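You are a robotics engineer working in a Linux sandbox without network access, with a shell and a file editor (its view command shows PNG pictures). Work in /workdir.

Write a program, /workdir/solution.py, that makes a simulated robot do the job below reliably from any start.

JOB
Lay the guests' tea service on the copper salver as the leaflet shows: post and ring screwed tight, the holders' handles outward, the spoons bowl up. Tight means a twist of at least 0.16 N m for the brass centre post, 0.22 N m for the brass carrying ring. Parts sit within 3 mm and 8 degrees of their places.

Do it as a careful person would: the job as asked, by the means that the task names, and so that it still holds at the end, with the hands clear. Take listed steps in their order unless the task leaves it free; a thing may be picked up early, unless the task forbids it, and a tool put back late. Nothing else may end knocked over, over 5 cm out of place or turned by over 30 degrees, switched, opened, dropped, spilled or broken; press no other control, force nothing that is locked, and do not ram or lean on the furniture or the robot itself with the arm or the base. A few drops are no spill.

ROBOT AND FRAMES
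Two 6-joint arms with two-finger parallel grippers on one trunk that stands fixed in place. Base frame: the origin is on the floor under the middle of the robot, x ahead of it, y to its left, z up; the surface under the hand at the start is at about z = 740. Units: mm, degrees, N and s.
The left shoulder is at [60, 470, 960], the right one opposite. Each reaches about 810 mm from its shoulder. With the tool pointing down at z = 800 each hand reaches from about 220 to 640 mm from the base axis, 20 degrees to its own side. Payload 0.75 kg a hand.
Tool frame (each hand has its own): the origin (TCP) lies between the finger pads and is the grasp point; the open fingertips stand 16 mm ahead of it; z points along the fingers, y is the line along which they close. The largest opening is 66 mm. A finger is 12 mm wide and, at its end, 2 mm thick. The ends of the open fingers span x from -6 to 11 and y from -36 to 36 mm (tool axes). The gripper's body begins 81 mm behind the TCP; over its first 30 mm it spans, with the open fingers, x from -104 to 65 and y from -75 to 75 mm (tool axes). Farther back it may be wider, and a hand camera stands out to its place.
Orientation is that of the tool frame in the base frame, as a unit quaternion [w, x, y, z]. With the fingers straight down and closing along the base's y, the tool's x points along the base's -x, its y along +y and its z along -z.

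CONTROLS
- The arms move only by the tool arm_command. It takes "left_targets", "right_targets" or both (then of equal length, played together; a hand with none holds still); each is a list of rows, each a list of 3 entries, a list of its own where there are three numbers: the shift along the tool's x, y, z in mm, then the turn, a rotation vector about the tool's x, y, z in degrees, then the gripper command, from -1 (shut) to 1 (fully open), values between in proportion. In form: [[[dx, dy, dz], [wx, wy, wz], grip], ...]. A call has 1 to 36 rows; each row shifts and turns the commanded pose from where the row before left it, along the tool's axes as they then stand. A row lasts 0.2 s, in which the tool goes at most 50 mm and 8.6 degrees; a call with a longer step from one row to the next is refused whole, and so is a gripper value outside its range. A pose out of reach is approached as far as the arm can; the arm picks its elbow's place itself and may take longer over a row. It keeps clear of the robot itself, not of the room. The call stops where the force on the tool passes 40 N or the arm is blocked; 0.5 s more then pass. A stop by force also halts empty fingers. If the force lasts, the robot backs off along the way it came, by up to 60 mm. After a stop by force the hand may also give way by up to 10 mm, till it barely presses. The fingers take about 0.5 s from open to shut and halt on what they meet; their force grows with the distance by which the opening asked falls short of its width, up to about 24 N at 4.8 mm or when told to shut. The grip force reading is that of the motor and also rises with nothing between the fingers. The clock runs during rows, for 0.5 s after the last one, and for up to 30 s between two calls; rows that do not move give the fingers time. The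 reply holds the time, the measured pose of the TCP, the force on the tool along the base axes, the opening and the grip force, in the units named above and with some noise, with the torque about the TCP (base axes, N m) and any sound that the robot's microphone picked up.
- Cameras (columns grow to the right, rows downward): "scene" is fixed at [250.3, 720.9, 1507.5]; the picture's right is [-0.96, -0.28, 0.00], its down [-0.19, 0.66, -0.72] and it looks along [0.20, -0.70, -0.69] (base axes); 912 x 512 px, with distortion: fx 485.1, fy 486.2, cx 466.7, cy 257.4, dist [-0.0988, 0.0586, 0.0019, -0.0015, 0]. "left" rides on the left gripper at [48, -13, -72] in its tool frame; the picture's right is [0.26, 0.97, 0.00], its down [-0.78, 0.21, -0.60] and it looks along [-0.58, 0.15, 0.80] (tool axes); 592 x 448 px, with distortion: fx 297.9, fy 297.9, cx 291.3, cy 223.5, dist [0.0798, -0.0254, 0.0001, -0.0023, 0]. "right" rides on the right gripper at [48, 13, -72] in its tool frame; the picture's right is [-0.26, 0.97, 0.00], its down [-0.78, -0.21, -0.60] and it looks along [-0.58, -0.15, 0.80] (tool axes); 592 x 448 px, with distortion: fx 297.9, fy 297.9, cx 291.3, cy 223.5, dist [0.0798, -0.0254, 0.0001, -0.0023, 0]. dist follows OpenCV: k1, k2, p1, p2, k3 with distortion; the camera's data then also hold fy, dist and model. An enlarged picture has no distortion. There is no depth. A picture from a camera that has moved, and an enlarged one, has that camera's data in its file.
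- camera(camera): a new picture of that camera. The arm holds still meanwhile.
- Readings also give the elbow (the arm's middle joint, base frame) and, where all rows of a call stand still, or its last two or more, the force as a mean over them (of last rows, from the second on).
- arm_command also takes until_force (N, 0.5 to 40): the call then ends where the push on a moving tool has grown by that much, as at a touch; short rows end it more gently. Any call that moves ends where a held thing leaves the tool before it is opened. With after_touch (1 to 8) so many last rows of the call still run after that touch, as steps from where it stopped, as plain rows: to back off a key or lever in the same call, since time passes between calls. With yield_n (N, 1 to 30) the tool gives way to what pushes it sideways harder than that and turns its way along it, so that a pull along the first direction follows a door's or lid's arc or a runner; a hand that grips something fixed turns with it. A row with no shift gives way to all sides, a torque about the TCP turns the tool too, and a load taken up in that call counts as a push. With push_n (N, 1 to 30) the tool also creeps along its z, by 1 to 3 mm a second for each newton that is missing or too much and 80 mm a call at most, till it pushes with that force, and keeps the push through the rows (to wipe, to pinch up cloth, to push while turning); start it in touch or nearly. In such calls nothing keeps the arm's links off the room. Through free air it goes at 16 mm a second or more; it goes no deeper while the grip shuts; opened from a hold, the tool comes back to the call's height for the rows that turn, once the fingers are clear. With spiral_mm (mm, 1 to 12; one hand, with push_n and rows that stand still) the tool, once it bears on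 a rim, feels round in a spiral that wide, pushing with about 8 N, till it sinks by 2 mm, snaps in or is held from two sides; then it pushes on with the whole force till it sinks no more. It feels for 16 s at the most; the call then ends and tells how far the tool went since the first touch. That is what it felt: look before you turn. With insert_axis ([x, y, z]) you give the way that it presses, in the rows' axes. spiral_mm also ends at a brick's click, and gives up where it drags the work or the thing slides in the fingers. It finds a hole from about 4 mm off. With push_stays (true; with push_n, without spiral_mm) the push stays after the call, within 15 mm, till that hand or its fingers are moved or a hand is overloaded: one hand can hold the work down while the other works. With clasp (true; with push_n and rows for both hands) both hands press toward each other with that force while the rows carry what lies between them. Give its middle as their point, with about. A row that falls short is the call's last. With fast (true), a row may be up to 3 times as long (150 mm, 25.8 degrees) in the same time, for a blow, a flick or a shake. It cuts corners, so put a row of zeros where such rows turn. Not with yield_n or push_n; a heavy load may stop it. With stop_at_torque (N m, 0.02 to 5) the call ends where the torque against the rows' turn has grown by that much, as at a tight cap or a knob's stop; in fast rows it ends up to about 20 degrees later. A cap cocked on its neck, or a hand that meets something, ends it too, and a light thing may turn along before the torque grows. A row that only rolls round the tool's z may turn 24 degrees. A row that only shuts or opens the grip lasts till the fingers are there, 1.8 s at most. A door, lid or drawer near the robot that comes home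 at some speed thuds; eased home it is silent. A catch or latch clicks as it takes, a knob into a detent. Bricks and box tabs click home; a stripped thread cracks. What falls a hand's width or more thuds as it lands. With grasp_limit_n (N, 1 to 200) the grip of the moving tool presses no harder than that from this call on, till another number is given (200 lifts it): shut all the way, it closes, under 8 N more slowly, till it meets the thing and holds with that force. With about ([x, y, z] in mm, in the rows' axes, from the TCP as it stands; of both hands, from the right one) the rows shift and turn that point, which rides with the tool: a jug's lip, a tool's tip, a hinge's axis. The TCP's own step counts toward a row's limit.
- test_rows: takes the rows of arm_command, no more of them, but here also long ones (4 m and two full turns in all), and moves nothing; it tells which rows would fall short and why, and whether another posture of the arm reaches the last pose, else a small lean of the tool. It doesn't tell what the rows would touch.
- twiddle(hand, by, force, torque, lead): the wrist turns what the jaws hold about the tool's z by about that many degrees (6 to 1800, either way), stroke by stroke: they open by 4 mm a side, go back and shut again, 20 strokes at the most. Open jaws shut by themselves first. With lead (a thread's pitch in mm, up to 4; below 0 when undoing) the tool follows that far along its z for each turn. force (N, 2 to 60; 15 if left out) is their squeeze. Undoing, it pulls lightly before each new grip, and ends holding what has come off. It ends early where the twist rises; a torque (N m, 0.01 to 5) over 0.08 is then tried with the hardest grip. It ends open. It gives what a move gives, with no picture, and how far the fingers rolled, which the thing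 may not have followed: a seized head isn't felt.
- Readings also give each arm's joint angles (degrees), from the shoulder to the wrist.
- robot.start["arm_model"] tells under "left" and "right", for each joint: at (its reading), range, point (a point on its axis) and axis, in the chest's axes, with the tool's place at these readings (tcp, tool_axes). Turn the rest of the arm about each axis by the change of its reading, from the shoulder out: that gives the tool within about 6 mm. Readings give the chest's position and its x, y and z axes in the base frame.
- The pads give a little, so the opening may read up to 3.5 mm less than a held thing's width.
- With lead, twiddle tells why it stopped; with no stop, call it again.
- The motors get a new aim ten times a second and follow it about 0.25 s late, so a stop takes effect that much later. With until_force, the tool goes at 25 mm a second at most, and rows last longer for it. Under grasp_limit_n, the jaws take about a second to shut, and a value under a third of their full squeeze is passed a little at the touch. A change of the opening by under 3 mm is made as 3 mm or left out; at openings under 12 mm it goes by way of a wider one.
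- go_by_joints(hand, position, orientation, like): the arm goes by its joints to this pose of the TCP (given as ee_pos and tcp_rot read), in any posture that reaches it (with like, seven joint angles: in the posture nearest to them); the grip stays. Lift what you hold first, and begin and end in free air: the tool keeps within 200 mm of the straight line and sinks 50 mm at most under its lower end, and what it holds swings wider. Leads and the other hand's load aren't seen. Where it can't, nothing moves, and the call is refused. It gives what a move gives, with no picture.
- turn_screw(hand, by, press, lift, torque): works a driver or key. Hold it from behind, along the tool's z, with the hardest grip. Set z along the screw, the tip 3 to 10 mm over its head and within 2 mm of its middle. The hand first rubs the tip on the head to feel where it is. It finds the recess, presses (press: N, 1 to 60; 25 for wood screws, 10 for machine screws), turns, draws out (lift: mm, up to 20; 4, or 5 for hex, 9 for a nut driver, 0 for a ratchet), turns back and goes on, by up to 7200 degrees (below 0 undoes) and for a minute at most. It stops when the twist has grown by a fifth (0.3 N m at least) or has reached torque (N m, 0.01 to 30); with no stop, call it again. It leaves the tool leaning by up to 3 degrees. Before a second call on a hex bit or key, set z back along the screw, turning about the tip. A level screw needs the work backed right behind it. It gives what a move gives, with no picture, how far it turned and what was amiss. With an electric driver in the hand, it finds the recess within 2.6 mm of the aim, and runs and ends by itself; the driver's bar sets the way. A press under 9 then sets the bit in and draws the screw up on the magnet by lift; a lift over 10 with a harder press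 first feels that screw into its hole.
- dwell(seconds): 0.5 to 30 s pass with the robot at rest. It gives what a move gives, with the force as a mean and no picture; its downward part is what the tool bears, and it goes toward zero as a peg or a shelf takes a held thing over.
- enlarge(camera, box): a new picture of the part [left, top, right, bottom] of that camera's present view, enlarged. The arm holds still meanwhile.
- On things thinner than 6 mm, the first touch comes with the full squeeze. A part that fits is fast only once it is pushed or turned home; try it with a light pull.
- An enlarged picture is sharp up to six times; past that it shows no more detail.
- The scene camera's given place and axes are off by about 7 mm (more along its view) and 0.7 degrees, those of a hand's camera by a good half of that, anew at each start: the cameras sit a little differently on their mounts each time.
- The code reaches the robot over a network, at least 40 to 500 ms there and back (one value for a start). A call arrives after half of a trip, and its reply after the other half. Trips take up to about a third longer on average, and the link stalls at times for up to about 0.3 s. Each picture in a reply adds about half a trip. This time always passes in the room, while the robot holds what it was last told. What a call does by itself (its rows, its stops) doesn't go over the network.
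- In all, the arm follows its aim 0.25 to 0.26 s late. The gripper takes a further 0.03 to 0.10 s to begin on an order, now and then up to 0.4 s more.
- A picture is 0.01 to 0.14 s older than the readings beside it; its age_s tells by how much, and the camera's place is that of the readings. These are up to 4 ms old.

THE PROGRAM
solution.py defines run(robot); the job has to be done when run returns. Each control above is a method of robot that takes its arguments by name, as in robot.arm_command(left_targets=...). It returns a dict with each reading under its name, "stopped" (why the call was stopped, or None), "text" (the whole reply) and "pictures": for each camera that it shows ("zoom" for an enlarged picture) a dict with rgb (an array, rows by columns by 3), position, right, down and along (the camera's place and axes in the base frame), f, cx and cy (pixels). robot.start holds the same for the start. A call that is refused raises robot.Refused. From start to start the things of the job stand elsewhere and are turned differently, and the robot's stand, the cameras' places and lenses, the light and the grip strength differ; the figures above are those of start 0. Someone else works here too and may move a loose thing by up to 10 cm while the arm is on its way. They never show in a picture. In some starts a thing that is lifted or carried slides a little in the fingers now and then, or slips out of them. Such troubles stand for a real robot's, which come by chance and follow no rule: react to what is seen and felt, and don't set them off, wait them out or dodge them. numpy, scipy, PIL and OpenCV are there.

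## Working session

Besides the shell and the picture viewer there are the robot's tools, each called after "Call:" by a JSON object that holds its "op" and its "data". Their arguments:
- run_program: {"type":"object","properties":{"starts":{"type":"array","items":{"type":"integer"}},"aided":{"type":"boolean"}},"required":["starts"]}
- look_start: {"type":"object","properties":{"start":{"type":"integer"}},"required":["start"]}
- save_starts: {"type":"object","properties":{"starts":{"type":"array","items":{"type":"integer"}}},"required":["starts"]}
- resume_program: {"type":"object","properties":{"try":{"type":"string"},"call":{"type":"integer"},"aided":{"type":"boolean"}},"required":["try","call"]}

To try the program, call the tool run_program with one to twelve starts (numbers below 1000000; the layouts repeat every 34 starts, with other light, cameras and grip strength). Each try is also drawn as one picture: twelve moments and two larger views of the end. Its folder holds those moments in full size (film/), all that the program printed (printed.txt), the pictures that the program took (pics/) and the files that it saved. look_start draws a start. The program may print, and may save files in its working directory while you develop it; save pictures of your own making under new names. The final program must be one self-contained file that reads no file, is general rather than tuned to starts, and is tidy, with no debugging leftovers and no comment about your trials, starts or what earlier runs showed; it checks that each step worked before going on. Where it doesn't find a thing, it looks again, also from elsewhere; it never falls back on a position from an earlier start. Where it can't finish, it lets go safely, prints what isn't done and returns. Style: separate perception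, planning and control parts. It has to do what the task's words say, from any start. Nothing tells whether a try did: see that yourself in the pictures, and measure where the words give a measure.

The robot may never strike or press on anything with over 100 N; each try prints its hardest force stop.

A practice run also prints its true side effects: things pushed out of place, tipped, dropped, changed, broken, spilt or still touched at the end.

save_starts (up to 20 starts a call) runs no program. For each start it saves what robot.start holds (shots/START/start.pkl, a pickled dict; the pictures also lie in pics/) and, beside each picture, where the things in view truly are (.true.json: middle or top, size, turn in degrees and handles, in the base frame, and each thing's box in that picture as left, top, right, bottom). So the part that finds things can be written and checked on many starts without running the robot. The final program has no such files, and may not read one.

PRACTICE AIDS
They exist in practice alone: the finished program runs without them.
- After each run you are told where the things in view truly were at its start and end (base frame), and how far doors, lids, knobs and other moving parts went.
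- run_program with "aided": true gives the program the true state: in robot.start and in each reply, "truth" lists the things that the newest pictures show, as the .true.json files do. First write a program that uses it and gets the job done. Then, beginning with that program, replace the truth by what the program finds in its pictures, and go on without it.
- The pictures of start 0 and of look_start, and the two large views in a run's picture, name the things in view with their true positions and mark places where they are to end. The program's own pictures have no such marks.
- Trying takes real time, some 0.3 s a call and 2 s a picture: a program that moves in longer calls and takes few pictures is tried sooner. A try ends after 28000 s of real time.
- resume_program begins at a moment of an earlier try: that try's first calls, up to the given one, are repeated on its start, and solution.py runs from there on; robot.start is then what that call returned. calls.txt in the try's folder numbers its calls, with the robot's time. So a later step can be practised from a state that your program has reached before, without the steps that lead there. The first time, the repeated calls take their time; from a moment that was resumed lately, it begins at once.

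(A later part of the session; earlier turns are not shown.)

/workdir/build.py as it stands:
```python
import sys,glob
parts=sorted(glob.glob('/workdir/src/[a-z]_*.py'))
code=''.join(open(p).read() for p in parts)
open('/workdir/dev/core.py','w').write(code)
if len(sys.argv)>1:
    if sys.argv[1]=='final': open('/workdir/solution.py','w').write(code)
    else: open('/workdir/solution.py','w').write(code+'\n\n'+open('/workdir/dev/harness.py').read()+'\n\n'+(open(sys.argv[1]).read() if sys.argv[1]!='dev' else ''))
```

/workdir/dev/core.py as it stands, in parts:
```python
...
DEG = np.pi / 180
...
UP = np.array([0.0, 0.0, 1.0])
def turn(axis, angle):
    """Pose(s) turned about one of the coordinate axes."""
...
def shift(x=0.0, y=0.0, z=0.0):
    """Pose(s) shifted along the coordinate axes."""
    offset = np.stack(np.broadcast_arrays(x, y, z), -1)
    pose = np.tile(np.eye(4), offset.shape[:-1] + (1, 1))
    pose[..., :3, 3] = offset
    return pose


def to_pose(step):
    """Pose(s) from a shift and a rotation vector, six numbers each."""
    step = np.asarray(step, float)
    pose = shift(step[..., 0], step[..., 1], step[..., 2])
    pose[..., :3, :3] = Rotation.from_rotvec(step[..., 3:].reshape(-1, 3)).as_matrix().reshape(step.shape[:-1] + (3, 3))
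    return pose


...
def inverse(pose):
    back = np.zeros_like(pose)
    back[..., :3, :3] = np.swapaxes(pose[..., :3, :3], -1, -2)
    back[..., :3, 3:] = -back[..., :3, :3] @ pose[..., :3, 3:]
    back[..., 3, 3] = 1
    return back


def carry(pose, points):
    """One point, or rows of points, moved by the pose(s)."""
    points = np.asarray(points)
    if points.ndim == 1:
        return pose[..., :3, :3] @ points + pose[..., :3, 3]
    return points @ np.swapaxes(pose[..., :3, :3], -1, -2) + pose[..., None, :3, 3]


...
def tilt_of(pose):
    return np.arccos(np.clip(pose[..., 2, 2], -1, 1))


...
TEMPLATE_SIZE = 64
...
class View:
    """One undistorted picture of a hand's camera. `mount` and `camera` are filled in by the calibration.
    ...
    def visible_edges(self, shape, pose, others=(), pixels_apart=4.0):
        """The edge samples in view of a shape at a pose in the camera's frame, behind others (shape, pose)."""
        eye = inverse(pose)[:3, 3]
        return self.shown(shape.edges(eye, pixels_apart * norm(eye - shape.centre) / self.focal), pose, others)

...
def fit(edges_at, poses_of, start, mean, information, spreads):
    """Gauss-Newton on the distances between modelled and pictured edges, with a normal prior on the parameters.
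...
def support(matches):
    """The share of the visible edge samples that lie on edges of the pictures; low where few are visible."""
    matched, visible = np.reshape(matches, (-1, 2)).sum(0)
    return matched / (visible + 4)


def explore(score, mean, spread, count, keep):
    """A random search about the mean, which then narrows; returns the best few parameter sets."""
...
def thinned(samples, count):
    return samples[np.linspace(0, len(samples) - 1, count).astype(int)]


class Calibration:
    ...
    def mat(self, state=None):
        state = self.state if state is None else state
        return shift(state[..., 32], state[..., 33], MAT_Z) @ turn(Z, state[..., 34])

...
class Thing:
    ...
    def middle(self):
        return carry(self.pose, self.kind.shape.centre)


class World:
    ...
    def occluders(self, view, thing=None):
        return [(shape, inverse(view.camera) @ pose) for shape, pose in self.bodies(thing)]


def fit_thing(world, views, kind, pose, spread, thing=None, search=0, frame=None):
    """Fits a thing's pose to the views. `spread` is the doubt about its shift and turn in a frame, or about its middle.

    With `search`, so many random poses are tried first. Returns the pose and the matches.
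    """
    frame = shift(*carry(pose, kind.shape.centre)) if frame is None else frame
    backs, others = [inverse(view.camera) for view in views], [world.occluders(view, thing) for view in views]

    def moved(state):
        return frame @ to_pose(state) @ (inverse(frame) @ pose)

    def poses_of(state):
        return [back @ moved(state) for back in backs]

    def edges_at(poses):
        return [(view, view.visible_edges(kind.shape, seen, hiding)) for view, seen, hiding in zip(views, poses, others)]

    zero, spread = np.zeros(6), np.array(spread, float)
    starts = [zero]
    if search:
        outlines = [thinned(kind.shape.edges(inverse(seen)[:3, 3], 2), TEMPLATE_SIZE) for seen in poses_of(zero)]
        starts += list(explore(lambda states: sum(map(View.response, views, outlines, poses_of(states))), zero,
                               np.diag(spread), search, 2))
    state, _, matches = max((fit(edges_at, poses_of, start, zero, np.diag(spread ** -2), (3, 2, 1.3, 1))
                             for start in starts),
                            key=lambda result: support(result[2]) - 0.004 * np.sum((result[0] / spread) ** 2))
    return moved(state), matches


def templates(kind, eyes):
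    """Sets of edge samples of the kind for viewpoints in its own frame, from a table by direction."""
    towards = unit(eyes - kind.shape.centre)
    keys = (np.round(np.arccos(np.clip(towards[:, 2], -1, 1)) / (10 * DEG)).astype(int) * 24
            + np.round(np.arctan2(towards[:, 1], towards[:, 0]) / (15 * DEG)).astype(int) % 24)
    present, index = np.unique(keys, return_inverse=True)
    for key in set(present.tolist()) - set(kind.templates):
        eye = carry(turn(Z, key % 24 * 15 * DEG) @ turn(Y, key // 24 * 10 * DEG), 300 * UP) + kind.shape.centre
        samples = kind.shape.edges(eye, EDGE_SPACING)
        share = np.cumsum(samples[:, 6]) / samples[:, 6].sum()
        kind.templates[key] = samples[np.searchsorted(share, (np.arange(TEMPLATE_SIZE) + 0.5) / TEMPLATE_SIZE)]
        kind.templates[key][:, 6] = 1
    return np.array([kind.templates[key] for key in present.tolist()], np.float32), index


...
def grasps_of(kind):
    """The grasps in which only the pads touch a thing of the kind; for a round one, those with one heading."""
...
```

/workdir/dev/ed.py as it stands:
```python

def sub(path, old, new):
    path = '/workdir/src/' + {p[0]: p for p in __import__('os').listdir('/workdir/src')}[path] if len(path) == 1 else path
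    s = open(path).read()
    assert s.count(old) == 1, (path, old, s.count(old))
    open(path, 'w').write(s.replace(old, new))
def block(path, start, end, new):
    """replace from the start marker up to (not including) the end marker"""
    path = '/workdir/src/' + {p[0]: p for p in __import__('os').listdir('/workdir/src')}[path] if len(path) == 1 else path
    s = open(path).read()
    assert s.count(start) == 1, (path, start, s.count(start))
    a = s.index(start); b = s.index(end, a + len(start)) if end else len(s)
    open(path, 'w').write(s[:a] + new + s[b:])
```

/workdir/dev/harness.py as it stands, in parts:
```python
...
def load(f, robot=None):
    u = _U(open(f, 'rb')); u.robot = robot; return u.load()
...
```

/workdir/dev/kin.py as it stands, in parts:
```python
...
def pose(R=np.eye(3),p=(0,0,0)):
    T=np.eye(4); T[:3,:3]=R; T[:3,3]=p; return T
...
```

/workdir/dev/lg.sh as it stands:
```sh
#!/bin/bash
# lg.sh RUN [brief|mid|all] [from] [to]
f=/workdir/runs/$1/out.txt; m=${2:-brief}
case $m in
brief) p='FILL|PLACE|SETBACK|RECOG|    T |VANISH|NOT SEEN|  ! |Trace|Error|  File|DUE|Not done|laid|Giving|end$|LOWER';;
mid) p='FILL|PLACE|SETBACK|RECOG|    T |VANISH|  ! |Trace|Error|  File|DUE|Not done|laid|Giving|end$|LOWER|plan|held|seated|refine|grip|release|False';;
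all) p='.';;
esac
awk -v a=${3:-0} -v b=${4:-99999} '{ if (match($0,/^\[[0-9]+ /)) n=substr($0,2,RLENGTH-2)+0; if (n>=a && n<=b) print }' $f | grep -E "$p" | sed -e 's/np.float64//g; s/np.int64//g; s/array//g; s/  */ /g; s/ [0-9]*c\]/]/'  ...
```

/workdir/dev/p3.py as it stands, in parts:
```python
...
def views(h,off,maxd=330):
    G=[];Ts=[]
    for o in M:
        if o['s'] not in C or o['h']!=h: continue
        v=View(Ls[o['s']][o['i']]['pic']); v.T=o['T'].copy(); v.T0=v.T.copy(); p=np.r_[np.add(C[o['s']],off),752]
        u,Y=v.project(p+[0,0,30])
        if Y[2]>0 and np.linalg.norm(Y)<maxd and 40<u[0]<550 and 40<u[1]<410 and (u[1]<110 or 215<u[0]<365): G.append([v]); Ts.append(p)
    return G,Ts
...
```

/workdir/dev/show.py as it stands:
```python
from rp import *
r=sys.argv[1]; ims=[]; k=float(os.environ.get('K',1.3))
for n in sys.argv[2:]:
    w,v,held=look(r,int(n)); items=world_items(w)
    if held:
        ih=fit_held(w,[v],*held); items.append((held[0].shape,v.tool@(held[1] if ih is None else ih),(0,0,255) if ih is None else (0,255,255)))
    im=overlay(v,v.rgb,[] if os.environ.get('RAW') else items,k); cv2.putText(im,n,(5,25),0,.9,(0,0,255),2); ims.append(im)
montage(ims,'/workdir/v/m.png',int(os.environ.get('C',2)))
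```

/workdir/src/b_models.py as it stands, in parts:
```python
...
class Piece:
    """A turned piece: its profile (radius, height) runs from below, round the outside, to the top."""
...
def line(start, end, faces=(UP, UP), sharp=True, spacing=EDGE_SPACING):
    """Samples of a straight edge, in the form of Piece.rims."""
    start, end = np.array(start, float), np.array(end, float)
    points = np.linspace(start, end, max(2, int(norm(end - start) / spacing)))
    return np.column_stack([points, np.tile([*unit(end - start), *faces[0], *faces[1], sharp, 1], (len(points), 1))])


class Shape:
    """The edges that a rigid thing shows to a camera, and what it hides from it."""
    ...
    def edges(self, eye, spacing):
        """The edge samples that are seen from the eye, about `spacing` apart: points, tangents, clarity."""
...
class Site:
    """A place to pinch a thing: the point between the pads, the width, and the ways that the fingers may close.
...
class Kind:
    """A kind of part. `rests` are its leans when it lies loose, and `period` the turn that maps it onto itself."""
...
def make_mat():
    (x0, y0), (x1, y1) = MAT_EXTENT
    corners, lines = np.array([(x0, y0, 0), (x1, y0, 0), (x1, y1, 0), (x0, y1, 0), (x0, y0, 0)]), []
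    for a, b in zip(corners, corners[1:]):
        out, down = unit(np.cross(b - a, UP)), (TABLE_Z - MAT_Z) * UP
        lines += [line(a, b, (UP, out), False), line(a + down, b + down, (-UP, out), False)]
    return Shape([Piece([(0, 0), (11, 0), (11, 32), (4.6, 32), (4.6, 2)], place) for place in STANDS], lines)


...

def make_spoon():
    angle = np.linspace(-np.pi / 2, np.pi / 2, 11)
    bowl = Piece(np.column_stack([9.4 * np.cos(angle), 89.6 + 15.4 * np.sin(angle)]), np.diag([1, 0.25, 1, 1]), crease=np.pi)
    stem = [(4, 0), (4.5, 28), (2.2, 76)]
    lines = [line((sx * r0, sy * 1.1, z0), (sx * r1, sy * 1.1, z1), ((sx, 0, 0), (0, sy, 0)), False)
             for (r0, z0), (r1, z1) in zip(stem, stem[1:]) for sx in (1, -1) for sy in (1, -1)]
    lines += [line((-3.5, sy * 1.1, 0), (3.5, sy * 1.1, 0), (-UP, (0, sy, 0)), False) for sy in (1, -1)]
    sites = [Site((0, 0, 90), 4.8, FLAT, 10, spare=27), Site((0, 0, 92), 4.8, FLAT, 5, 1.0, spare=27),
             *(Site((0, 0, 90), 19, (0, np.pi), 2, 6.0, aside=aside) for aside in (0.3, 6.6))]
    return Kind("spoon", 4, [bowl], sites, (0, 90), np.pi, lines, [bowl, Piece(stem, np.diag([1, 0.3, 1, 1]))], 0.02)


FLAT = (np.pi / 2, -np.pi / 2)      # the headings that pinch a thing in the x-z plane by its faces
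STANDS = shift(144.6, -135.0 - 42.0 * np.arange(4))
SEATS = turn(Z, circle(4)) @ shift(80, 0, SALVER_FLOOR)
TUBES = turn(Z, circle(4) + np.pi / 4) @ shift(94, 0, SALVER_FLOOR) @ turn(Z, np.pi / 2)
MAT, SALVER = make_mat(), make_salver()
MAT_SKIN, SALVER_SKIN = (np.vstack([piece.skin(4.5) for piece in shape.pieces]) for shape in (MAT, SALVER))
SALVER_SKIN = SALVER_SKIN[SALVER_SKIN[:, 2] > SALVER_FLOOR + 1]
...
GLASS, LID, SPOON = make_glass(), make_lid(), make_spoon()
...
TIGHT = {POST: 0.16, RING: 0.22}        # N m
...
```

```bash
cd /workdir; ls runs/032_start41 | grep -v -E "^look_|^state_"; ls runs/032_start41/pics | tail -3; ls runs/032_start41/film | tail -4; python3 - <<'E'
import json,glob
f=sorted(glob.glob('/workdir/shots/0/pics/*.true.json'))
print(f)
for t in json.load(open([x for x in f if 'scene' in x][0])):
    if 'spoon' in str(t) or 'salver' in str(t): print(t)
E
```

```text
calls.txt
film
film.png
out.txt
pics
printed.txt
solution.py
995_zoom.png
999_zoom.json
999_zoom.png
08_1202s.png
09_1557s.png
10_1913s.png
11_2246s.png
['/workdir/shots/0/pics/000_left.true.json', '/workdir/shots/0/pics/000_right.true.json', '/workdir/shots/0/pics/000_scene.true.json']
```

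```bash
cd /workdir; python3 - <<'E'
import json,glob
d=json.load(open('/workdir/shots/0/pics/000_scene.true.json'))
print(type(d), list(d)[:5] if isinstance(d,dict) else '')
for t in (d['things'] if isinstance(d,dict) and 'things' in d else d):
    print(str(t)[:260])
E
cat runs/032_start41/printed.txt | head -20
```

```text
<class 'dict'> ['time_s', 'things']
{'name': 'copper service salver', 'centre': [485.0, 70.0, 774.0], 'size': [252.0, 252.0, 44.0], 'yaw': -90.0, 'tilt': 0, 'foot_top_z': [752.0, 796.0], 'box': [380, 240, 501, 332]}
{'name': 'copper sugar dish', 'centre': [383.0, -135.0, 769.0], 'size': [76.0, 76.0, 34.0], 'yaw': -90.0, 'tilt': 0, 'foot_top_z': [752.0, 786.0], 'box': [492, 215, 525, 239]}
{'name': 'copper glass holder', 'centre': [366.0, 277.0, 774.0], 'size': [80.0, 56.0, 43.0], 'yaw': 90.0, 'tilt': 0, 'foot_top_z': [752.0, 795.0], 'box': [455, 350, 487, 392]}
{'name': 'blue-rimmed tea glass', 'centre': [352.0, 373.0, 795.0], 'size': [57.0, 57.0, 86.0], 'yaw': -81.0, 'tilt': 0, 'foot_top_z': [752.0, 838.0], 'box': [443, 391, 480, 445]}
{'name': 'copper glass lid', 'centre': [366.0, -248.0, 770.0], 'size': [58.0, 58.0, 37.0], 'yaw': -90.0, 'tilt': 0, 'foot_top_z': [752.0, 789.0], 'box': [513, 193, 536, 211]}
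{'name': 'guest spoon', 'centre': [627.0, -65.0, 804.0], 'size': [19.0, 5.0, 105.0], 'yaw': -90.0, 'tilt': 4, 'foot_top_z': [752.0, 857.0], 'box': [396, 198, 400, 224]}
{'name': 'copper glass holder', 'centre': [452.0, 277.0, 774.0], 'size': [80.0, 56.0, 43.0], 'yaw': 90.0, 'tilt': 0, 'foot_top_z': [752.0, 795.0], 'box': [408, 339, 440, 382]}
{'name': 'blue-rimmed tea glass', 'centre': [452.0, 385.0, 795.0], 'size': [57.0, 57.0, 86.0], 'yaw': -90.0, 'tilt': 0, 'foot_top_z': [752.0, 838.0], 'box': [378, 382, 416, 436]}
{'name': 'copper glass lid', 'centre': [607.0, -323.0, 758.0], 'size': [58.0, 58.0, 37.0], 'yaw': 92.0, 'tilt': 0, 'foot_top_z': [740.0, 777.0], 'box': [431, 165, 452, 182]}
{'name': 'guest spoon', 'centre': [627.0, -107.0, 804.0], 'size': [19.0, 5.0, 105.0], 'yaw': -90.0, 'tilt': 4, 'foot_top_z': [752.0, 857.0], 'box': [403, 187, 407, 213]}
{'name': 'copper glass holder', 'centre': [538.0, 277.0, 774.0], 'size': [80.0, 56.0, 43.0], 'yaw': 90.0, 'tilt': 0, 'foot_top_z': [752.0, 795.0], 'box': [363, 329, 396, 371]}
{'name': 'blue-rimmed tea glass', 'centre': [538.0, 385.0, 795.0], 'size': [57.0, 57.0, 86.0], 'yaw': -90.0, 'tilt': 0, 'foot_top_z': [752.0, 838.0], 'box': [327, 369, 368, 422]}
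{'name': 'copper glass lid', 'centre': [534.0, -326.0, 758.0], 'size': [58.0, 58.0, 37.0], 'yaw': 93.0, 'tilt': 0, 'foot_top_z': [740.0, 777.0], 'box': [457, 169, 479, 186]}
{'name': 'guest spoon', 'centre': [627.0, -149.0, 804.0], 'size': [19.0, 5.0, 105.0], 'yaw': -90.0, 'tilt': 4, 'foot_top_z': [752.0, 857.0], 'box': [410, 177, 413, 202]}
{'name': 'copper glass holder', 'centre': [624.0, 277.0, 774.0], 'size': [80.0, 56.0, 43.0], 'yaw': 90.0, 'tilt': 0, 'foot_top_z': [752.0, 795.0], 'box': [320, 319, 354, 359]}
{'name': 'blue-rimmed tea glass', 'centre': [624.0, 385.0, 795.0], 'size': [57.0, 57.0, 86.0], 'yaw': -90.0, 'tilt': 0, 'foot_top_z': [752.0, 838.0], 'box': [279, 357, 323, 409]}
```

```bash
cd /workdir; W=150 dev/lg.sh 032_start43 all 1022 1100 | grep -E "refine|seated|grip|plan|settle|T spoon" | cut -c1-150; python3 dev/show.py 032_start43 1014 1031 1036 1056 1078 1093 2>&1 | tail -3
```

```text
[1022 1633s] grip 40 gap 39.7 0.0
[1022 1633s] plan ('spoon', '[390.1 49.7 774.8] t101.0 y4', 'right', (15.0), ([396.43, 59.62, 756. ]))
[1022 1633s] grip ((146), 'w', (19.), ([397.65, -47.72, 768.03]), ([ 0.03, 0.66, -0.75]))
[1026 1647s] refine spoon [375.1 50.7 775.9] t102.7 y9 moved [-15. 1. 1.] sup 0.46 [[41.0, 86.0]]
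[1026 1647s] grip ((146), 'w', (19.), ([390.18, -45.62, 766.09]), ([-0.05, 0.68, -0.73]))
[1029 1650s] refine spoon [373.4 54.1 772.9] t100.5 y8 moved [-1.6 3.3 -3. ] sup 0.7 [[77.0, 105.0]]
[1032 1655s] settle 3 err [0.26 0.97 2.05]
[1034 1658s] settle 1 err [0.99 0.04 0.99]
[1035 1658s] grip 0 gap 0.0 26.0
[1037 1660s] grip 35.0 gap 35.0 0.0
[1039 1663s] grip 40 gap 40.0 0.0
[1039 1663s] plan ('spoon', '[376.3 53.8 776.8] t102.7 y9', 'right', (15.9), ([396.41, 59.25, 756. ]))
[1039 1663s] grip ((286), 'w', (19.), ([390.67, -37.56, 771.7 ]), ([-0.06, 0.68, -0.73]))
[1043 1676s] refine spoon [352.9 46.6 759.6] t86.6 y33 moved [-23.5 -7.2 -17.2] sup 0.31 [[34.0, 105.0]]
[1050 1695s] seated spoon [392.9 191.8 756.1] t4.7 y30 moved [ 0.1 -0.1 0.1] sup 0.19 [[0.0, 0.0], [3.0, 22.0], [7.0, 23.0]]
[1050 1695s] seated spoon [396.4 58.8 756.2] t5.2 y101 moved [-0.1 -0.2 0.2] sup 0.43 [[29.0, 56.0], [20.0, 52.0], [19.0, 47.0]]
[1050 1695s] seated spoon [529.4 62.8 756. ] t3.8 y31 moved [-0. 0.1 -0. ] sup 0.36 [[0.0, 0.0], [0.0, 0.0], [11.0, 26.0]]
[1050 1695s] seated spoon [630.7 -23. 752. ] t0.0 y0 moved [0. 0. 0.] sup 0.0 [[0.0, 0.0], [0.0, 0.0], [0.0, 0.0]]
[1050 1695s] seated spoon [630.1 -65. 752. ] t4.0 y120 moved [0. 0. 0.] sup 0.0 [[0.0, 0.0], [0.0, 0.0], [0.0, 0.0]]
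[1050 1695s] refine spoon [346.9 49.3 754.7] t90.2 y24 moved [-0.7 1.8 0.4] sup 0.56 [[31.0, 68.0], [52.0, 69.0], [38.0, 74.0]]
[1050 1695s] refine spoon [376.3 -18.6 754.4] t90.0 y-156 moved [-2. 1. 0.1] sup 0.41 [[27.0, 62.0], [19.0, 67.0], [39.0, 74.0]]
[1050 1695s] refine spoon [381. -34.5 754.4] t90.0 y-159 moved [-1.1 1.1 0.1] sup 0.34 [[22.0, 65.0], [14.0, 70.0], [35.0, 74.0]]
[1050 1695s] refine spoon [370.2 -5.6 754.1] t90.0 y-157 moved [-0.4 -2.1 -0.2] sup 0.37 [[22.0, 60.0], [17.0, 68.0], [37.0, 72.0]]
[1050 1695s] refine spoon [389.7 18.8 754.5] t90.1 y72 moved [ 2.5 -0.2 0.1] sup 0.26 [[14.0, 49.0], [18.0, 62.0], [15.0, 67.0]]
 T spoon [368. 2. 754.] t90 None
[1050 1695s] plan ('spoon', '[346.9 49.3 754.7] t90.2 y24', 'right', (18.1), ([396.5 , 59.01, 756. ]))
[1050 1695s] grip ((183), 'w', (19.), ([384.57, -36.54, 767.83]), ([-0.1 , 0.22, -0.97]))
[1053 1708s] refine spoon [345.9 50.1 754.3] t90.1 y24 moved [-1. 0.9 -0.4] sup 0.8 [[73.0, 88.0]]
[1053 1708s] grip ((183), 'w', (19.), ([384.24, -35.34, 767.74]), ([-0.1 , 0.22, -0.97]))
[1056 1711s] refine spoon [345.7 50.1 754.4] t90.0 y24 moved [-0.2 -0.1 0. ] sup 0.81 [[92.0, 110.0]]
[1056 1711s] settle 0 err [-0.54 0.58 1.21]
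[1059 1716s] settle 2 err [-0.33 -0.32 0.16]
[1060 1717s] grip 0 gap 0.0 25.1
[1062 1719s] grip 35.0 gap 35.0 0.1
[1064 1721s] grip 40 gap 40.0 0.1
[1064 1721s] plan ('spoon', '[347.5 50.6 754.5] t90.0 y24', 'right', (18.0), ([396.46, 58.94, 756. ]))
[1064 1721s] grip ((287), 'w', (19.), ([384.04, -30.65, 769.9 ]), ([-0.16, 0.34, -0.93]))
[1068 1735s] refine spoon [349.3 49.9 754.1] t90.0 y23 moved [ 1.9 -0.7 -0.4] sup 0.77 [[94.0, 118.0]]
[1068 1735s] grip ((286), 'w', (19.), ([384.58, -34.29, 769.46]), ([-0.19, 0.46, -0.87]))
[1071 1739s] refine spoon [348.8 52.1 753. ] t90.7 y22 moved [-0.5 2.2 -1. ] sup 0.68 [[88.0, 125.0]]
[1072 1741s] settle 1 err [-0.07 -0.07 1.52]
[1081 1754s] settle 8 err [ 1.67 -1.55 3.76]
[1082 1755s] grip 0 gap 0.0 24.5
[1084 1756s] grip 35.0 gap 35.0 0.0
[1086 1759s] grip 40 gap 40.0 0.1
[1086 1759s] plan ('spoon', '[ 630.8 -106.9 751.5] t5.5 y90', 'right', (6.2), ([396.39, 58.85, 756. ]))
[1086 1759s] grip ((6), 'w', (4.8), ([ 621.42, -107.32, 847.69]), ([ 0.21, 0.48, -0.85]))
[1090 1768s] seated spoon [ 631.2 -106.2 751.9] t7.5 y82 moved [0.4 0.7 0.4] sup 0.62 [[58.0, 90.0]]
[1090 1768s] grip ((6), 'w', (4.8), ([ 618.92, -109.4 , 847.72]), ([ 0.18, 0.52, -0.84]))
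[1093 1771s] seated spoon [ 631.2 -106.1 751.8] t7.3 y80 moved [-0. 0.1 -0.1] sup 0.72 [[75.0, 100.0]]
[1095 1774s] settle 2 err [0.88 1.16 3.56]
[1096 1777s] settle 0 err [ 0.2 -0.49 0.31]
[1097 1778s] grip 0 gap 3.9 33.0
                                                             ~~~~^^^^^^^^^^^^^^^^^^^^^
  File "<string>", line 16, in load
FileNotFoundError: [Errno 2] No such file or directory: '/workdir/runs/032_start43/look_1031.pkl'
```

```bash
cd /workdir; python3 dev/show.py 032_start43 1014 1029 1056 1071 2>&1 | tail -3
```

```text
(no output)
```

View /workdir/v/m.png

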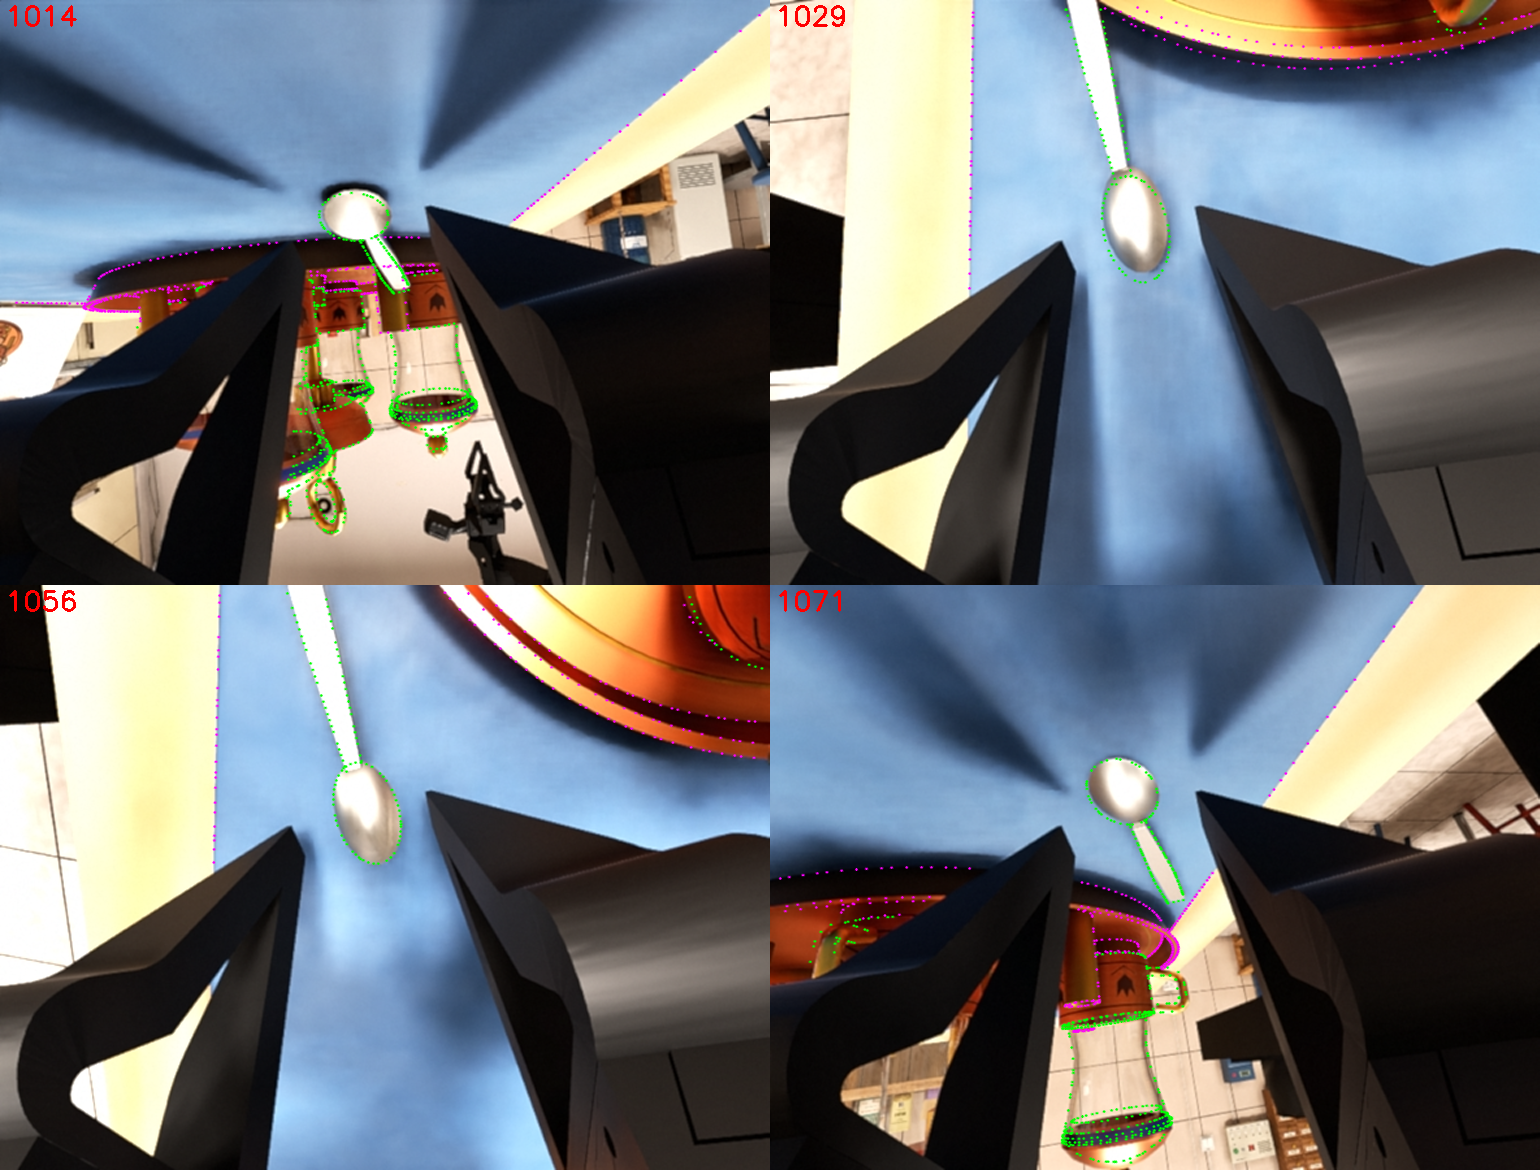

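```bash
cd /workdir; W=165 dev/lg.sh 032_start41 all 984 996 | grep -v slide; echo; W=165 dev/lg.sh 032_start43 all 1193 1220 | grep -v -E "slide|settle" | head -24; echo;  W=165 dev/lg.sh 032_start42 all 555 575 | grep -v -E "slide" | head -20
```

```text
[988 1913s] locate left True mat [437.03 122.07 0.34 4.2 -1.34 -0.54] trim [ 0.31 0.45 -0.17 0.01 -0.04 -0.09] tool [569. -47. 904.]
[988 1913s] held spoon change [ 0. -0.5 0. 2.8 0. 0.9] foot [67.5 -3.2 77.4] dfoot [ 0. -3.3 -0.1] [584.6 -51.9 802.4] t7.2 y119 sup 0.73 [[77.0, 102.0]] gap 4.0
[988 1913s] release (1, '[375. 187.5 756. ] t0.0 y90', ([ 0.05, -0.7 , -0.71]))
[991 1925s] plan watch [-247.87 -38.41 174.95] [-1. -0. 0.]
[991 1925s] SETBACK the right arm finds no free way
Setback: the right arm finds no free way.
[992 1925s] locate left True mat [437.06 122.05 0.33 4.2 -1.41 -0.54] trim [-0.36 0.07 -0.14 0.04 -0.2 0.1 ] tool [375. 194. 910.]
[992 1925s] held spoon change [ 0. -0.4 0. -0.9 0. -0.4] foot [67.5 -2.7 77.4] dfoot [0. 0.4 0.1] [374.3 188.1 807.4] t0.2 y91 sup 0.69 [[76.0, 106.0]] gap 4.0
[992 1925s] release (None, '[375. 187.4 756. ] t0.0 y90', ([ 0.03, -0.7 , -0.71]))
[993 1928s] plan watch [-217.52 -75.43 194.83] [-1. -0. 0.]
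[995 1936s] locate right True mat [437.08 122.07 0.33 4.19 -1.4 -0.53] trim [ 0.12 -0.65 -0.36 0.13 0.08 0.06] tool [197. 125. 927.]
[996 1936s] locate left True mat [437.13 122.05 0.33 3.85 -1.12 -0.28] trim [-1.32 0.34 -0.35 -0.03 -0.18 0.18] tool [376. 193. 911.]
[996 1936s] held spoon change [-3.7 0.3 2.7 -0.3 1.3 0.1] foot [65.7 -2. 78.5] dfoot [-1.9 0.7 1.1] [375.6 184.8 809.3] t1.5 y90 sup 0.66 [[67.0, 106.0], [40.0, 52.0
[996 1936s] release (None, '[374.5 187.4 756. ] t0.0 y90', ([ 0.03, -0.72, -0.69]))

[1194 1955s] locate right True mat [488.06 113.92 -0.85 -27.6 16.64 3.77] trim [ 0.42 -0.53 0.18 0.08 0.05 0.04] tool [ 627. -148. 905.]
[1194 1955s] held spoon NOT SEEN sup 0.27 [[6.0, 18.0]] gap 3.9
[1194 1955s] release (None, '[397.7 61.2 756. ] t0.0 y33', ([ 0.36, 0.24, -0.9 ]))
[1198 1972s] plan watch [-276.78 138.38 188.96] [-0.55 0.84 0. ]
[1198 1972s] SETBACK the left arm finds no free way
Setback: the left arm finds no free way.
[1199 1972s] locate right True mat [488.07 113.93 -0.84 -26.7 12.24 2.84] trim [-0.86 -0.14 1.17 -0.07 0.04 -0.02] tool [396. 61. 903.]
[1199 1972s] held spoon NOT SEEN sup 0.58 [[55.0, 90.0]] gap 3.7
[1199 1972s] release (None, '[397.4 57.8 756. ] t0.0 y32', ([ 0.36, 0.24, -0.9 ]))
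[1200 1975s] plan watch [-222.58 181.52 187.4 ] [-0.53 0.85 0. ]
[1202 1982s] locate left True mat [488.07 113.94 -0.85 -26.76 11.77 2.84] trim [ 0.22 -0.49 0.38 -0.02 0.18 0.02] tool [208. 183. 938.]
[1203 1982s] locate right True mat [488.08 113.96 -0.84 -26.8 11.89 2.84] trim [-0.73 0.16 0.76 -0.03 0.02 0.02] tool [396. 58. 904.]
[1203 1982s] held spoon change [ 0.8 0.6 0.8 -0.7 -2.7 -0.1] foot [-44.5 2.3 84.9] dfoot [-3.2 1.7 -1.3] [394.1 55.4 808. ] t2.6 y32 sup 0.63 [[7.0, 14.0], [33.0, 45
[1203 1982s] release (None, '[397.3 57.5 756. ] t0.0 y32', ([ 0.39, 0.27, -0.88]))
[1208 1990s] dip err [ 0.45 -1.64 -4.89] F [-2.9, -6.8, 1.1]
[1212 1996s] LOWER short -0.6
[1213 1996s] locate left True mat [488.07 113.97 -0.84 -26.84 11.76 2.83] trim [ 0.32 -0.44 0.29 -0.02 0.1 0.07] tool [208. 183. 939.]
[1214 1996s] locate right True mat [488.07 113.98 -0.84 -26.75 12.31 3.21] trim [-0.64 0.04 0.99 -0.05 -0.01 -0.01] tool [397. 59. 851.]
[1214 1996s] held spoon change [-0.1 0.5 -0.1 -0.2 -1. 1.3] foot [-46.2 2. 84. ] dfoot [-1.6 -0.3 -0.9] [396.2 57.4 755.2] t1.6 y32 sup 0.46 [[4.0, 11.0], [12.0, 21.
[1214 1996s] LOWER beside False [-0.28 0.61]
[1216 2000s] grip 31.8 gap 31.7 0.0
[1218 2002s] grip 40 gap 39.7 0.0
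[1219 2002s] locate right True mat [488.08 113.99 -0.84 -26.78 12.39 3.21] trim [-0.55 0.02 0.77 -0.05 0.04 -0. ] tool [381. 48. 885.]
[1220 2002s] locate left True mat [488.08 114. -0.84 -26.85 12.09 3.2 ] trim [ 0.26 -0.29 0.34 -0.04 0.11 0.03] tool [208. 183. 939.]

[555 823s] locate left True mat [487.44 118.05 -0.21 2.8 -1.5 -0.34] trim [-0.26 0.48 -0.43 -0.12 0.01 -0.01] tool [404. 119. 820.]
[555 823s] held holder change [-0.2 -0.1 0.3 -1.1 0.9 -0.6] foot [-4.9 1.2 45.6] dfoot [0.6 0.8 0.3] [410.6 116.9 774.5] t1.6 y180 sup 0.66 [[320.0, 478.0]] gap 53.6
[555 823s] release (2, '[410.2 117.3 756. ] t0.0 y179', ([ 0.23, -0.04, -0.97]))
[560 830s] settle 4 err [ 1.95 -2.24 8.07]
[561 832s] dip err [ 0.38 0.41 -2. ] F [-1.7, 2.6, 3.3]
[562 833s] LOWER short 1.0
[564 834s] grip 66.0 gap 65.6 0.1
[566 837s] grip 66.0 gap 65.6 0.1
[567 837s] locate left True mat [487.43 118.05 -0.21 2.86 -1.39 -0.32] trim [-0.27 0.2 -0.39 -0.11 0.02 0.07] tool [396. 118. 840.]
[567 837s] seated holder [411.5 115.4 757.1] t3.9 y175 moved [-0.7 -1.7 0.1] sup 0.49 [[200.0, 408.0]]
[567 837s] SETBACK the holder isn't where it was
Setback: the holder isn't where it was.
[570 841s] locate left True mat [487.43 118.05 -0.21 2.8 -1.42 -0.35] trim [-0.24 -0.03 -0.06 -0.01 -0.02 0.08] tool [439. 154. 935.]
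[572 848s] locate left True mat [487.46 118.06 -0.21 2.89 -1.6 -0.37] trim [-0.31 -0.21 0.51 0. -0.17 0.01] tool [396. 190. 920.]
[574 852s] locate left True mat [487.42 118.02 -0.21 3. -1.18 -0.37] trim [-0.2 0.18 0.16 -0.04 -0.11 -0.04] tool [349. 70. 912.]
[574 852s] seated holder [411.1 115.7 755.7] t1.7 y-180 moved [ 0.7 -1.9 -0.3] sup 0.61 [[168.0, 257.0], [142.0, 267.0], [161.0, 242.0]]
[574 852s] PLACE holder 2 off [-0.4 1.3 -0.3] tilt 1.7 yaw 1
[574 852s] RECOGNISE [-155.15 -81.42] [ 4.85 78.58] True 3 views; missing [] 
 T holder [411. 116. 777.] t2 2
[574 852s] checkpoint 574
```

```bash
cd /workdir; W=150 dev/lg.sh 032_start40 all 828 890 | grep -E "held|release|LOWER|seated|PLACE|dip|plan|FILL"; echo; W=150 dev/lg.sh 032_start43 all 470 520 | grep -E "held|release|LOWER|seated|PLACE|dip|plan|FILL|grip"
```

```text
[830 1816s] held glass change [ 0. -0.1 0.3 -0.4 -1.8 -0.4] foot [-13.8 0.6 85.9] dfoot [-2.7 0.6 -0.1] [539.8 436.1 761.2] t1.6 y106 sup 0.72 [[160.0
[830 1816s] release (0, '[568.6 119.7 769. ] t0.0 y-98', ([ 0.21, -0.02, -0.98]))
[834 1829s] held glass change [-0.5 0.2 3.6 1.5 5.1 1.2] foot [-6.6 -1.7 90.4] dfoot [ 7.2 -2.3 4.5] [578. 120.1 798.6] t5.4 y-99 sup 0.55 [[118.0, 21
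[834 1829s] release (0, '[568.6 119.7 769. ] t0.0 y-98', ([ 0.12, -0.04, -0.99]))
[836 1832s] held glass change [-0.3 0.1 -1.1 0.4 3.4 0.4] foot [-1.6 -2.3 89.5] dfoot [ 5.1 -0.7 -0.9] [573.1 118.5 803.6] t4.1 y-98 sup 0.64 [[142.0,
[836 1832s] release (None, '[370.1 -37.6 752. ] t0.0 y-105', ([ 0.05, -0.04, -1. ]))
[840 1841s] held glass change [-0.3 -0.2 0.1 -1.4 0.3 -0.8] foot [-1.5 -0.3 89.6] dfoot [0.1 2. 0.1] [369.7 -39.1 767.4] t1.6 y-104 sup 0.57 [[126.0, 
[840 1841s] release (None, '[370.1 -37.6 752. ] t0.0 y-105', ([ 0.05, -0.02, -1. ]))
[844 1848s] dip err [-0.24 -0.26 0.56] F [-0.7, 2.2, 5.3]
[844 1848s] LOWER short 0.6
[849 1854s] PLACE glass None off [ 79.9 -116.1 -17.1] tilt 0.2 yaw -14
[849 1854s] FILL glass 0
[849 1854s] plan ('glass', '[623.2 434.4 752.4] t0.1 y0', 'left', (1.2), None)
[865 1891s] held glass change [ 0. -0.1 0.1 0.2 -0.7 0. ] foot [-12. 0.2 84.5] dfoot [-1. -0.3 0. ] [621.7 436.5 761.5] t1.1 y-156 sup 0.67 [[159.0, 2
[865 1891s] release (0, '[568.6 119.7 769. ] t0.0 y-98', ([ 0.18, -0.02, -0.98]))
[870 1908s] held glass change [ 0. 0.1 -0.3 0.7 1. 0.5] foot [-10.4 -0.8 84.3] dfoot [ 1.6 -1. -0.1] [569.5 119.2 806.5] t1.0 y-98 sup 0.75 [[178.0, 2
[870 1908s] release (0, '[568.5 119.7 769. ] t0.0 y-98', ([ 0.16, -0.03, -0.99]))
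[880 1924s] dip err [-2.02 1.29 -7.31] F [-9.5, 7.9, -1.6]
[883 1928s] LOWER short -0.1
[888 1933s] seated glass [569.8 114.6 768. ] t2.9 y-98 moved [-0.5 -4.5 -0.9] sup 0.72 [[135.0, 184.0]]
[888 1933s] PLACE glass None off [ 1.2 -3.3 -1.1] tilt 2.9 yaw -98
[888 1933s] FILL glass 0
[888 1933s] plan ('glass', '[569.8 114.6 768. ] t2.9 y-98', 'left', (3.5), None)

[471 674s] grip ((695), 'w', (56.), ([461.1 , 312.71, 796.91]), ([-0.14, -0.18, -0.97]))
[476 682s] grip 0 gap 53.5 33.1
[478 683s] held holder change [-0.2 0.1 0. -0.3 0.5 0.3] foot [-5.6 0.2 45.3] dfoot [0.2 0.3 0.1] [457.6 309.1 763.3] t1.7 y89 sup 0.75 [[375.0, 498.0
[478 683s] release (3, '[465.4 46.6 756. ] t0.0 y-88', ([ 0.17, 0.19, -0.97]))
[482 698s] held holder change [-1. 0. 6.6 0.3 0.9 -1.7] foot [-6. 0.2 52. ] dfoot [-0.3 -0. 6.7] [465.8 46.7 770.8] t1.0 y-86 sup 0.7 [[360.0, 512.0]]
[482 698s] release (3, '[465.3 46.6 756. ] t0.0 y-88', ([ 0.16, 0.17, -0.97]))
[490 708s] dip err [-1.46 -0.14 -5.76] F [-3.8, 2.1, 1.0]
[491 709s] LOWER short -0.0
[493 711s] grip 66.0 gap 66.0 0.0
[495 713s] grip 66.0 gap 66.0 0.2
[496 713s] seated holder [467.9 47. 755.6] t3.0 y-95 moved [ 3.2 2. -0.2] sup 0.75 [[270.0, 358.0]]
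[496 713s] PLACE holder None off [-0.3 1.5 -0.4] tilt 3.0 yaw -7
[496 713s] FILL holder 3
[496 713s] plan ('holder', '[467.9 47. 755.6] t3.0 y-95', 'right', (0.8), None)
[498 721s] grip ((160), 'w', (56.), ([465.76, 41.08, 788.36]), ([ 0.09, 0.65, -0.75]))
[501 729s] grip ((160), 'w', (56.), ([466.19, 42.67, 788.45]), ([-0.02, 0.64, -0.77]))
[506 739s] grip 0 gap 55.0 33.0
[508 741s] held holder change [-0. 0. 0.2 -0.2 2.5 0.2] foot [-15.6 0. 29.6] dfoot [1.2 0.1 0.9] [464.1 48.8 772.2] t2.3 y-89 sup 0.54 [[278.0, 507.0]
[508 741s] release (3, '[464.9 47.8 756. ] t0.0 y-87', ([-0.03, 0.61, -0.79]))
[510 743s] held holder change [ 0. 0. -0.1 -0.3 0.1 -0.1] foot [-15.5 0.3 29.5] dfoot [ 0.1 0.2 -0.1] [464.9 46.7 773.2] t0.2 y-87 sup 0.53 [[272.0, 5
[510 743s] release (3, '[464.9 47.7 756. ] t0.0 y-87', ([-0.04, 0.61, -0.79]))
[513 747s] dip err [-0.17 0.07 -2.41] F [-2.5, -2.9, 4.3]
[514 748s] LOWER short 0.4
[516 750s] grip 66.0 gap 66.0 0.1
[518 753s] grip 66.0 gap 66.0 0.0
[519 753s] seated holder [463.5 50.6 753.5] t3.7 y-88 moved [-1.6 2.2 -2.9] sup 0.6 [[239.0, 394.0]]
[519 753s] PLACE holder 3 off [-2. -0.9 -2.5] tilt 3.7 yaw -0
[519 753s] FILL holder 1
[519 753s] plan ('holder', '[544. 306.8 752.4] t0.7 y89', 'left', (0.5), None)
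```

```bash
cd /workdir
cd dev; cat > _e.py <<'E'
from ed import *
block('b','def make_spoon():','FLAT = (','''def make_spoon():
    angle = np.linspace(0, np.pi / 2, 6)
    back = np.column_stack([9.3 * np.sin(angle), -4.6 * np.cos(angle)])
    bowl = Piece(np.vstack([back, back[::-1] * [0.93, 0.85]]),
                 shift(0, 2.6, 89.6) @ turn(X, -np.pi / 2) @ np.diag([1, 1.645, 1, 1]), crease=50 * DEG)
    stem = [(4.07, 0), (3.8, 45), (2.0, 73.6)]
    lines = [line((sx * r0, sy * 1.1, z0), (sx * r1, sy * 1.1, z1), ((sx, 0, 0), (0, sy, 0)), False)
             for (r0, z0), (r1, z1) in zip(stem, stem[1:]) for sx in (1, -1) for sy in (1, -1)]
    lines += [line((-3.6, sy * 1.1, 0), (3.6, sy * 1.1, 0), (-UP, (0, sy, 0)), False) for sy in (1, -1)]
    angle = np.linspace(-np.pi / 2, np.pi / 2, 11)
    bulk = [Piece(np.column_stack([9.3 * np.cos(angle), 89.6 + 15.3 * np.sin(angle)]), np.diag([1, 0.25, 1, 1])),
            Piece(stem, np.diag([1, 0.3, 1, 1]))]
    sites = [Site((0, 0, 90), 4.8, FLAT, 10, spare=27), Site((0, 0, 92), 4.8, FLAT, 5, 1.0, spare=27),
             *(Site((0, 0, 55), 6.6, (0, np.pi), 0.8, 6.0, aside=aside, slack=0.5, spare=21) for aside in (-0.8, 7.7))]
    return Kind("spoon", 4, [bowl], sites, (0, 90), np.pi, lines, bulk, 0.02)


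''')
sub('b','''    return Shape([Piece([(0, 0), (11, 0), (11, 32), (4.6, 32), (4.6, 2)], place) for place in STANDS], lines)''','''    return Shape([Piece([(0, 0), (11, 0), (11, 32), (4.6, 32), (4.6, 2)], place) for place in STANDS], lines)''')
block('c','def fit_thing(','def templates(','''def fit_thing(world, views, kind, pose, spread, thing=None, search=0, frame=None):
    """Fits a thing's pose to the views. `spread` is the doubt about its shift and turn in a frame, or about its middle.

    With `search`, so many random poses are tried first. A spoon's hollow may face either way. Returns the pose and the
    matches.
    """
    frame = shift(*carry(pose, kind.shape.centre)) if frame is None else frame
    backs, others = [inverse(view.camera) for view in views], [world.occluders(view, thing) for view in views]

    def poses_of(state, guess):
        return [back @ frame @ to_pose(state) @ (inverse(frame) @ guess) for back in backs]

    def edges_at(poses):
        return [(view, view.visible_edges(kind.shape, seen, hiding)) for view, seen, hiding in zip(views, poses, others)]

    zero, spread, fits = np.zeros(6), np.array(spread, float), []
    for guess in (pose, pose @ turn(Z, np.pi))[:1 + (kind is SPOON)]:
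        starts, poses = [zero], functools.partial(poses_of, guess=guess)
        if search:
            outlines = [thinned(kind.shape.edges(inverse(seen)[:3, 3], 2), TEMPLATE_SIZE) for seen in poses(zero)]
            starts += list(explore(lambda states: sum(map(View.response, views, outlines, poses(states))), zero,
                                   np.diag(spread), search, 2))
        for start in starts:
            state, _, matches = fit(edges_at, poses, start, zero, np.diag(spread ** -2), (3, 2, 1.3, 1))
            fits.append((support(matches) - 0.004 * np.sum((state / spread) ** 2),
                         frame @ to_pose(state) @ inverse(frame) @ guess, matches))
    return max(fits, key=lambda result: result[0])[1:]


''')
E
python3 _e.py; cd ..; python3 build.py; cd dev; cat > t50.py <<'E'
from rp import *
g=grasps_of(SPOON); print(len(g.cost))
for w in np.unique(g.width.round(1)):
    m=g.width.round(1)==w; print(w, m.sum(), np.unique((180-tilt_of(g.pose[m])/DEG).round()))
# low corner of the fingertip in the spoon frame
for i in np.flatnonzero(g.width>6)[::9]:
    c=carry(g.pose[i],np.array([[-1.6,0,16],[8.5,0,16]])); print(i,(180-tilt_of(g.pose[i])/DEG).round(),c.round(1).tolist())
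E
python3 t50.py; cat t41.py
```

```text
278
4.8 146 [  0.   5.  10.  15.  20.  25.  30.  35.  40.  45.  50.  55.  60.  68.  76.  90. 108. 126. 144. 162.]
6.6 132 [ 10.  15.  20.  25.  30.  35.  40.  45.  50.  55.  60.  68.  76.  90. 108. 126. 144. 162. 180.]
146 60.0 [[-0.0, 4.9, 55.3], [-0.0, 10.0, 46.5]]
155 15.0 [[0.0, 5.0, 54.4], [-0.0, 14.8, 51.8]]
164 68.0 [[0.0, -5.6, 54.0], [0.0, -1.8, 63.3]]
173 144.0 [[0.0, -5.8, 56.1], [0.0, -14.0, 50.2]]
182 45.0 [[-0.0, -4.9, 55.0], [-0.0, -12.0, 47.9]]
191 35.0 [[0.0, 6.2, 53.9], [-0.0, -2.1, 59.7]]
200 108.0 [[0.0, 1.0, 54.5], [0.0, 4.1, 64.1]]
209 90.0 [[-0.0, -5.2, 55.8], [-0.0, -5.2, 45.7]]
218 30.0 [[0.0, -2.5, 59.0], [0.0, 6.3, 53.9]]
227 50.0 [[0.0, -7.4, 47.4], [0.0, -0.9, 55.1]]
236 162.0 [[0.0, 15.1, 52.9], [0.0, 5.5, 56.0]]
245 60.0 [[-0.0, -0.7, 62.7], [-0.0, -5.7, 53.9]]
254 20.0 [[0.0, 10.5, 51.1], [0.0, 1.0, 54.5]]
263 68.0 [[0.0, 4.7, 46.1], [0.0, 1.0, 55.4]]
272 144.0 [[-0.0, -13.1, 61.1], [-0.0, -4.9, 55.2]]
from t3 import *
w=world_of(6)
for k in KINDS[:-1]:
    for n,(t,p) in enumerate(zip(w.of_kind(k),w.calibration.salver()@LAYOUT[k])): t.pose,t.place=p,n
M=w.calibration.mat(); th=w.of_kind(SPOON)[0]
for spot,yaw in (((60,-200),0),((60,-200),1.5),((60,-200),3),((60,-200),4.5),((0,-170),1)):
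    th.pose=stood(SPOON,turn(Z,[yaw])@turn(X,90*DEG),carry(M,[[*spot,0.]]),np.array([MAT_Z]))[0,0]
    pl=places_for(w,SPOON)[0]; t=time.time()
    P=plan_transfer(w,[th],pl,{},np.inf) or plan_transfer(w,[th],pl,{},CLOSE_COST)
    if P: gi,tool=plan_grip(w,P,0); g=grasps_of(SPOON)[gi]; print(spot,yaw,P.hand,P.cost,P.via and P.via.pose[:3,3],180-tilt_of(g.pose)/DEG,tool[:3,2],time.time()-t)
    else: print(spot,yaw,None)
```

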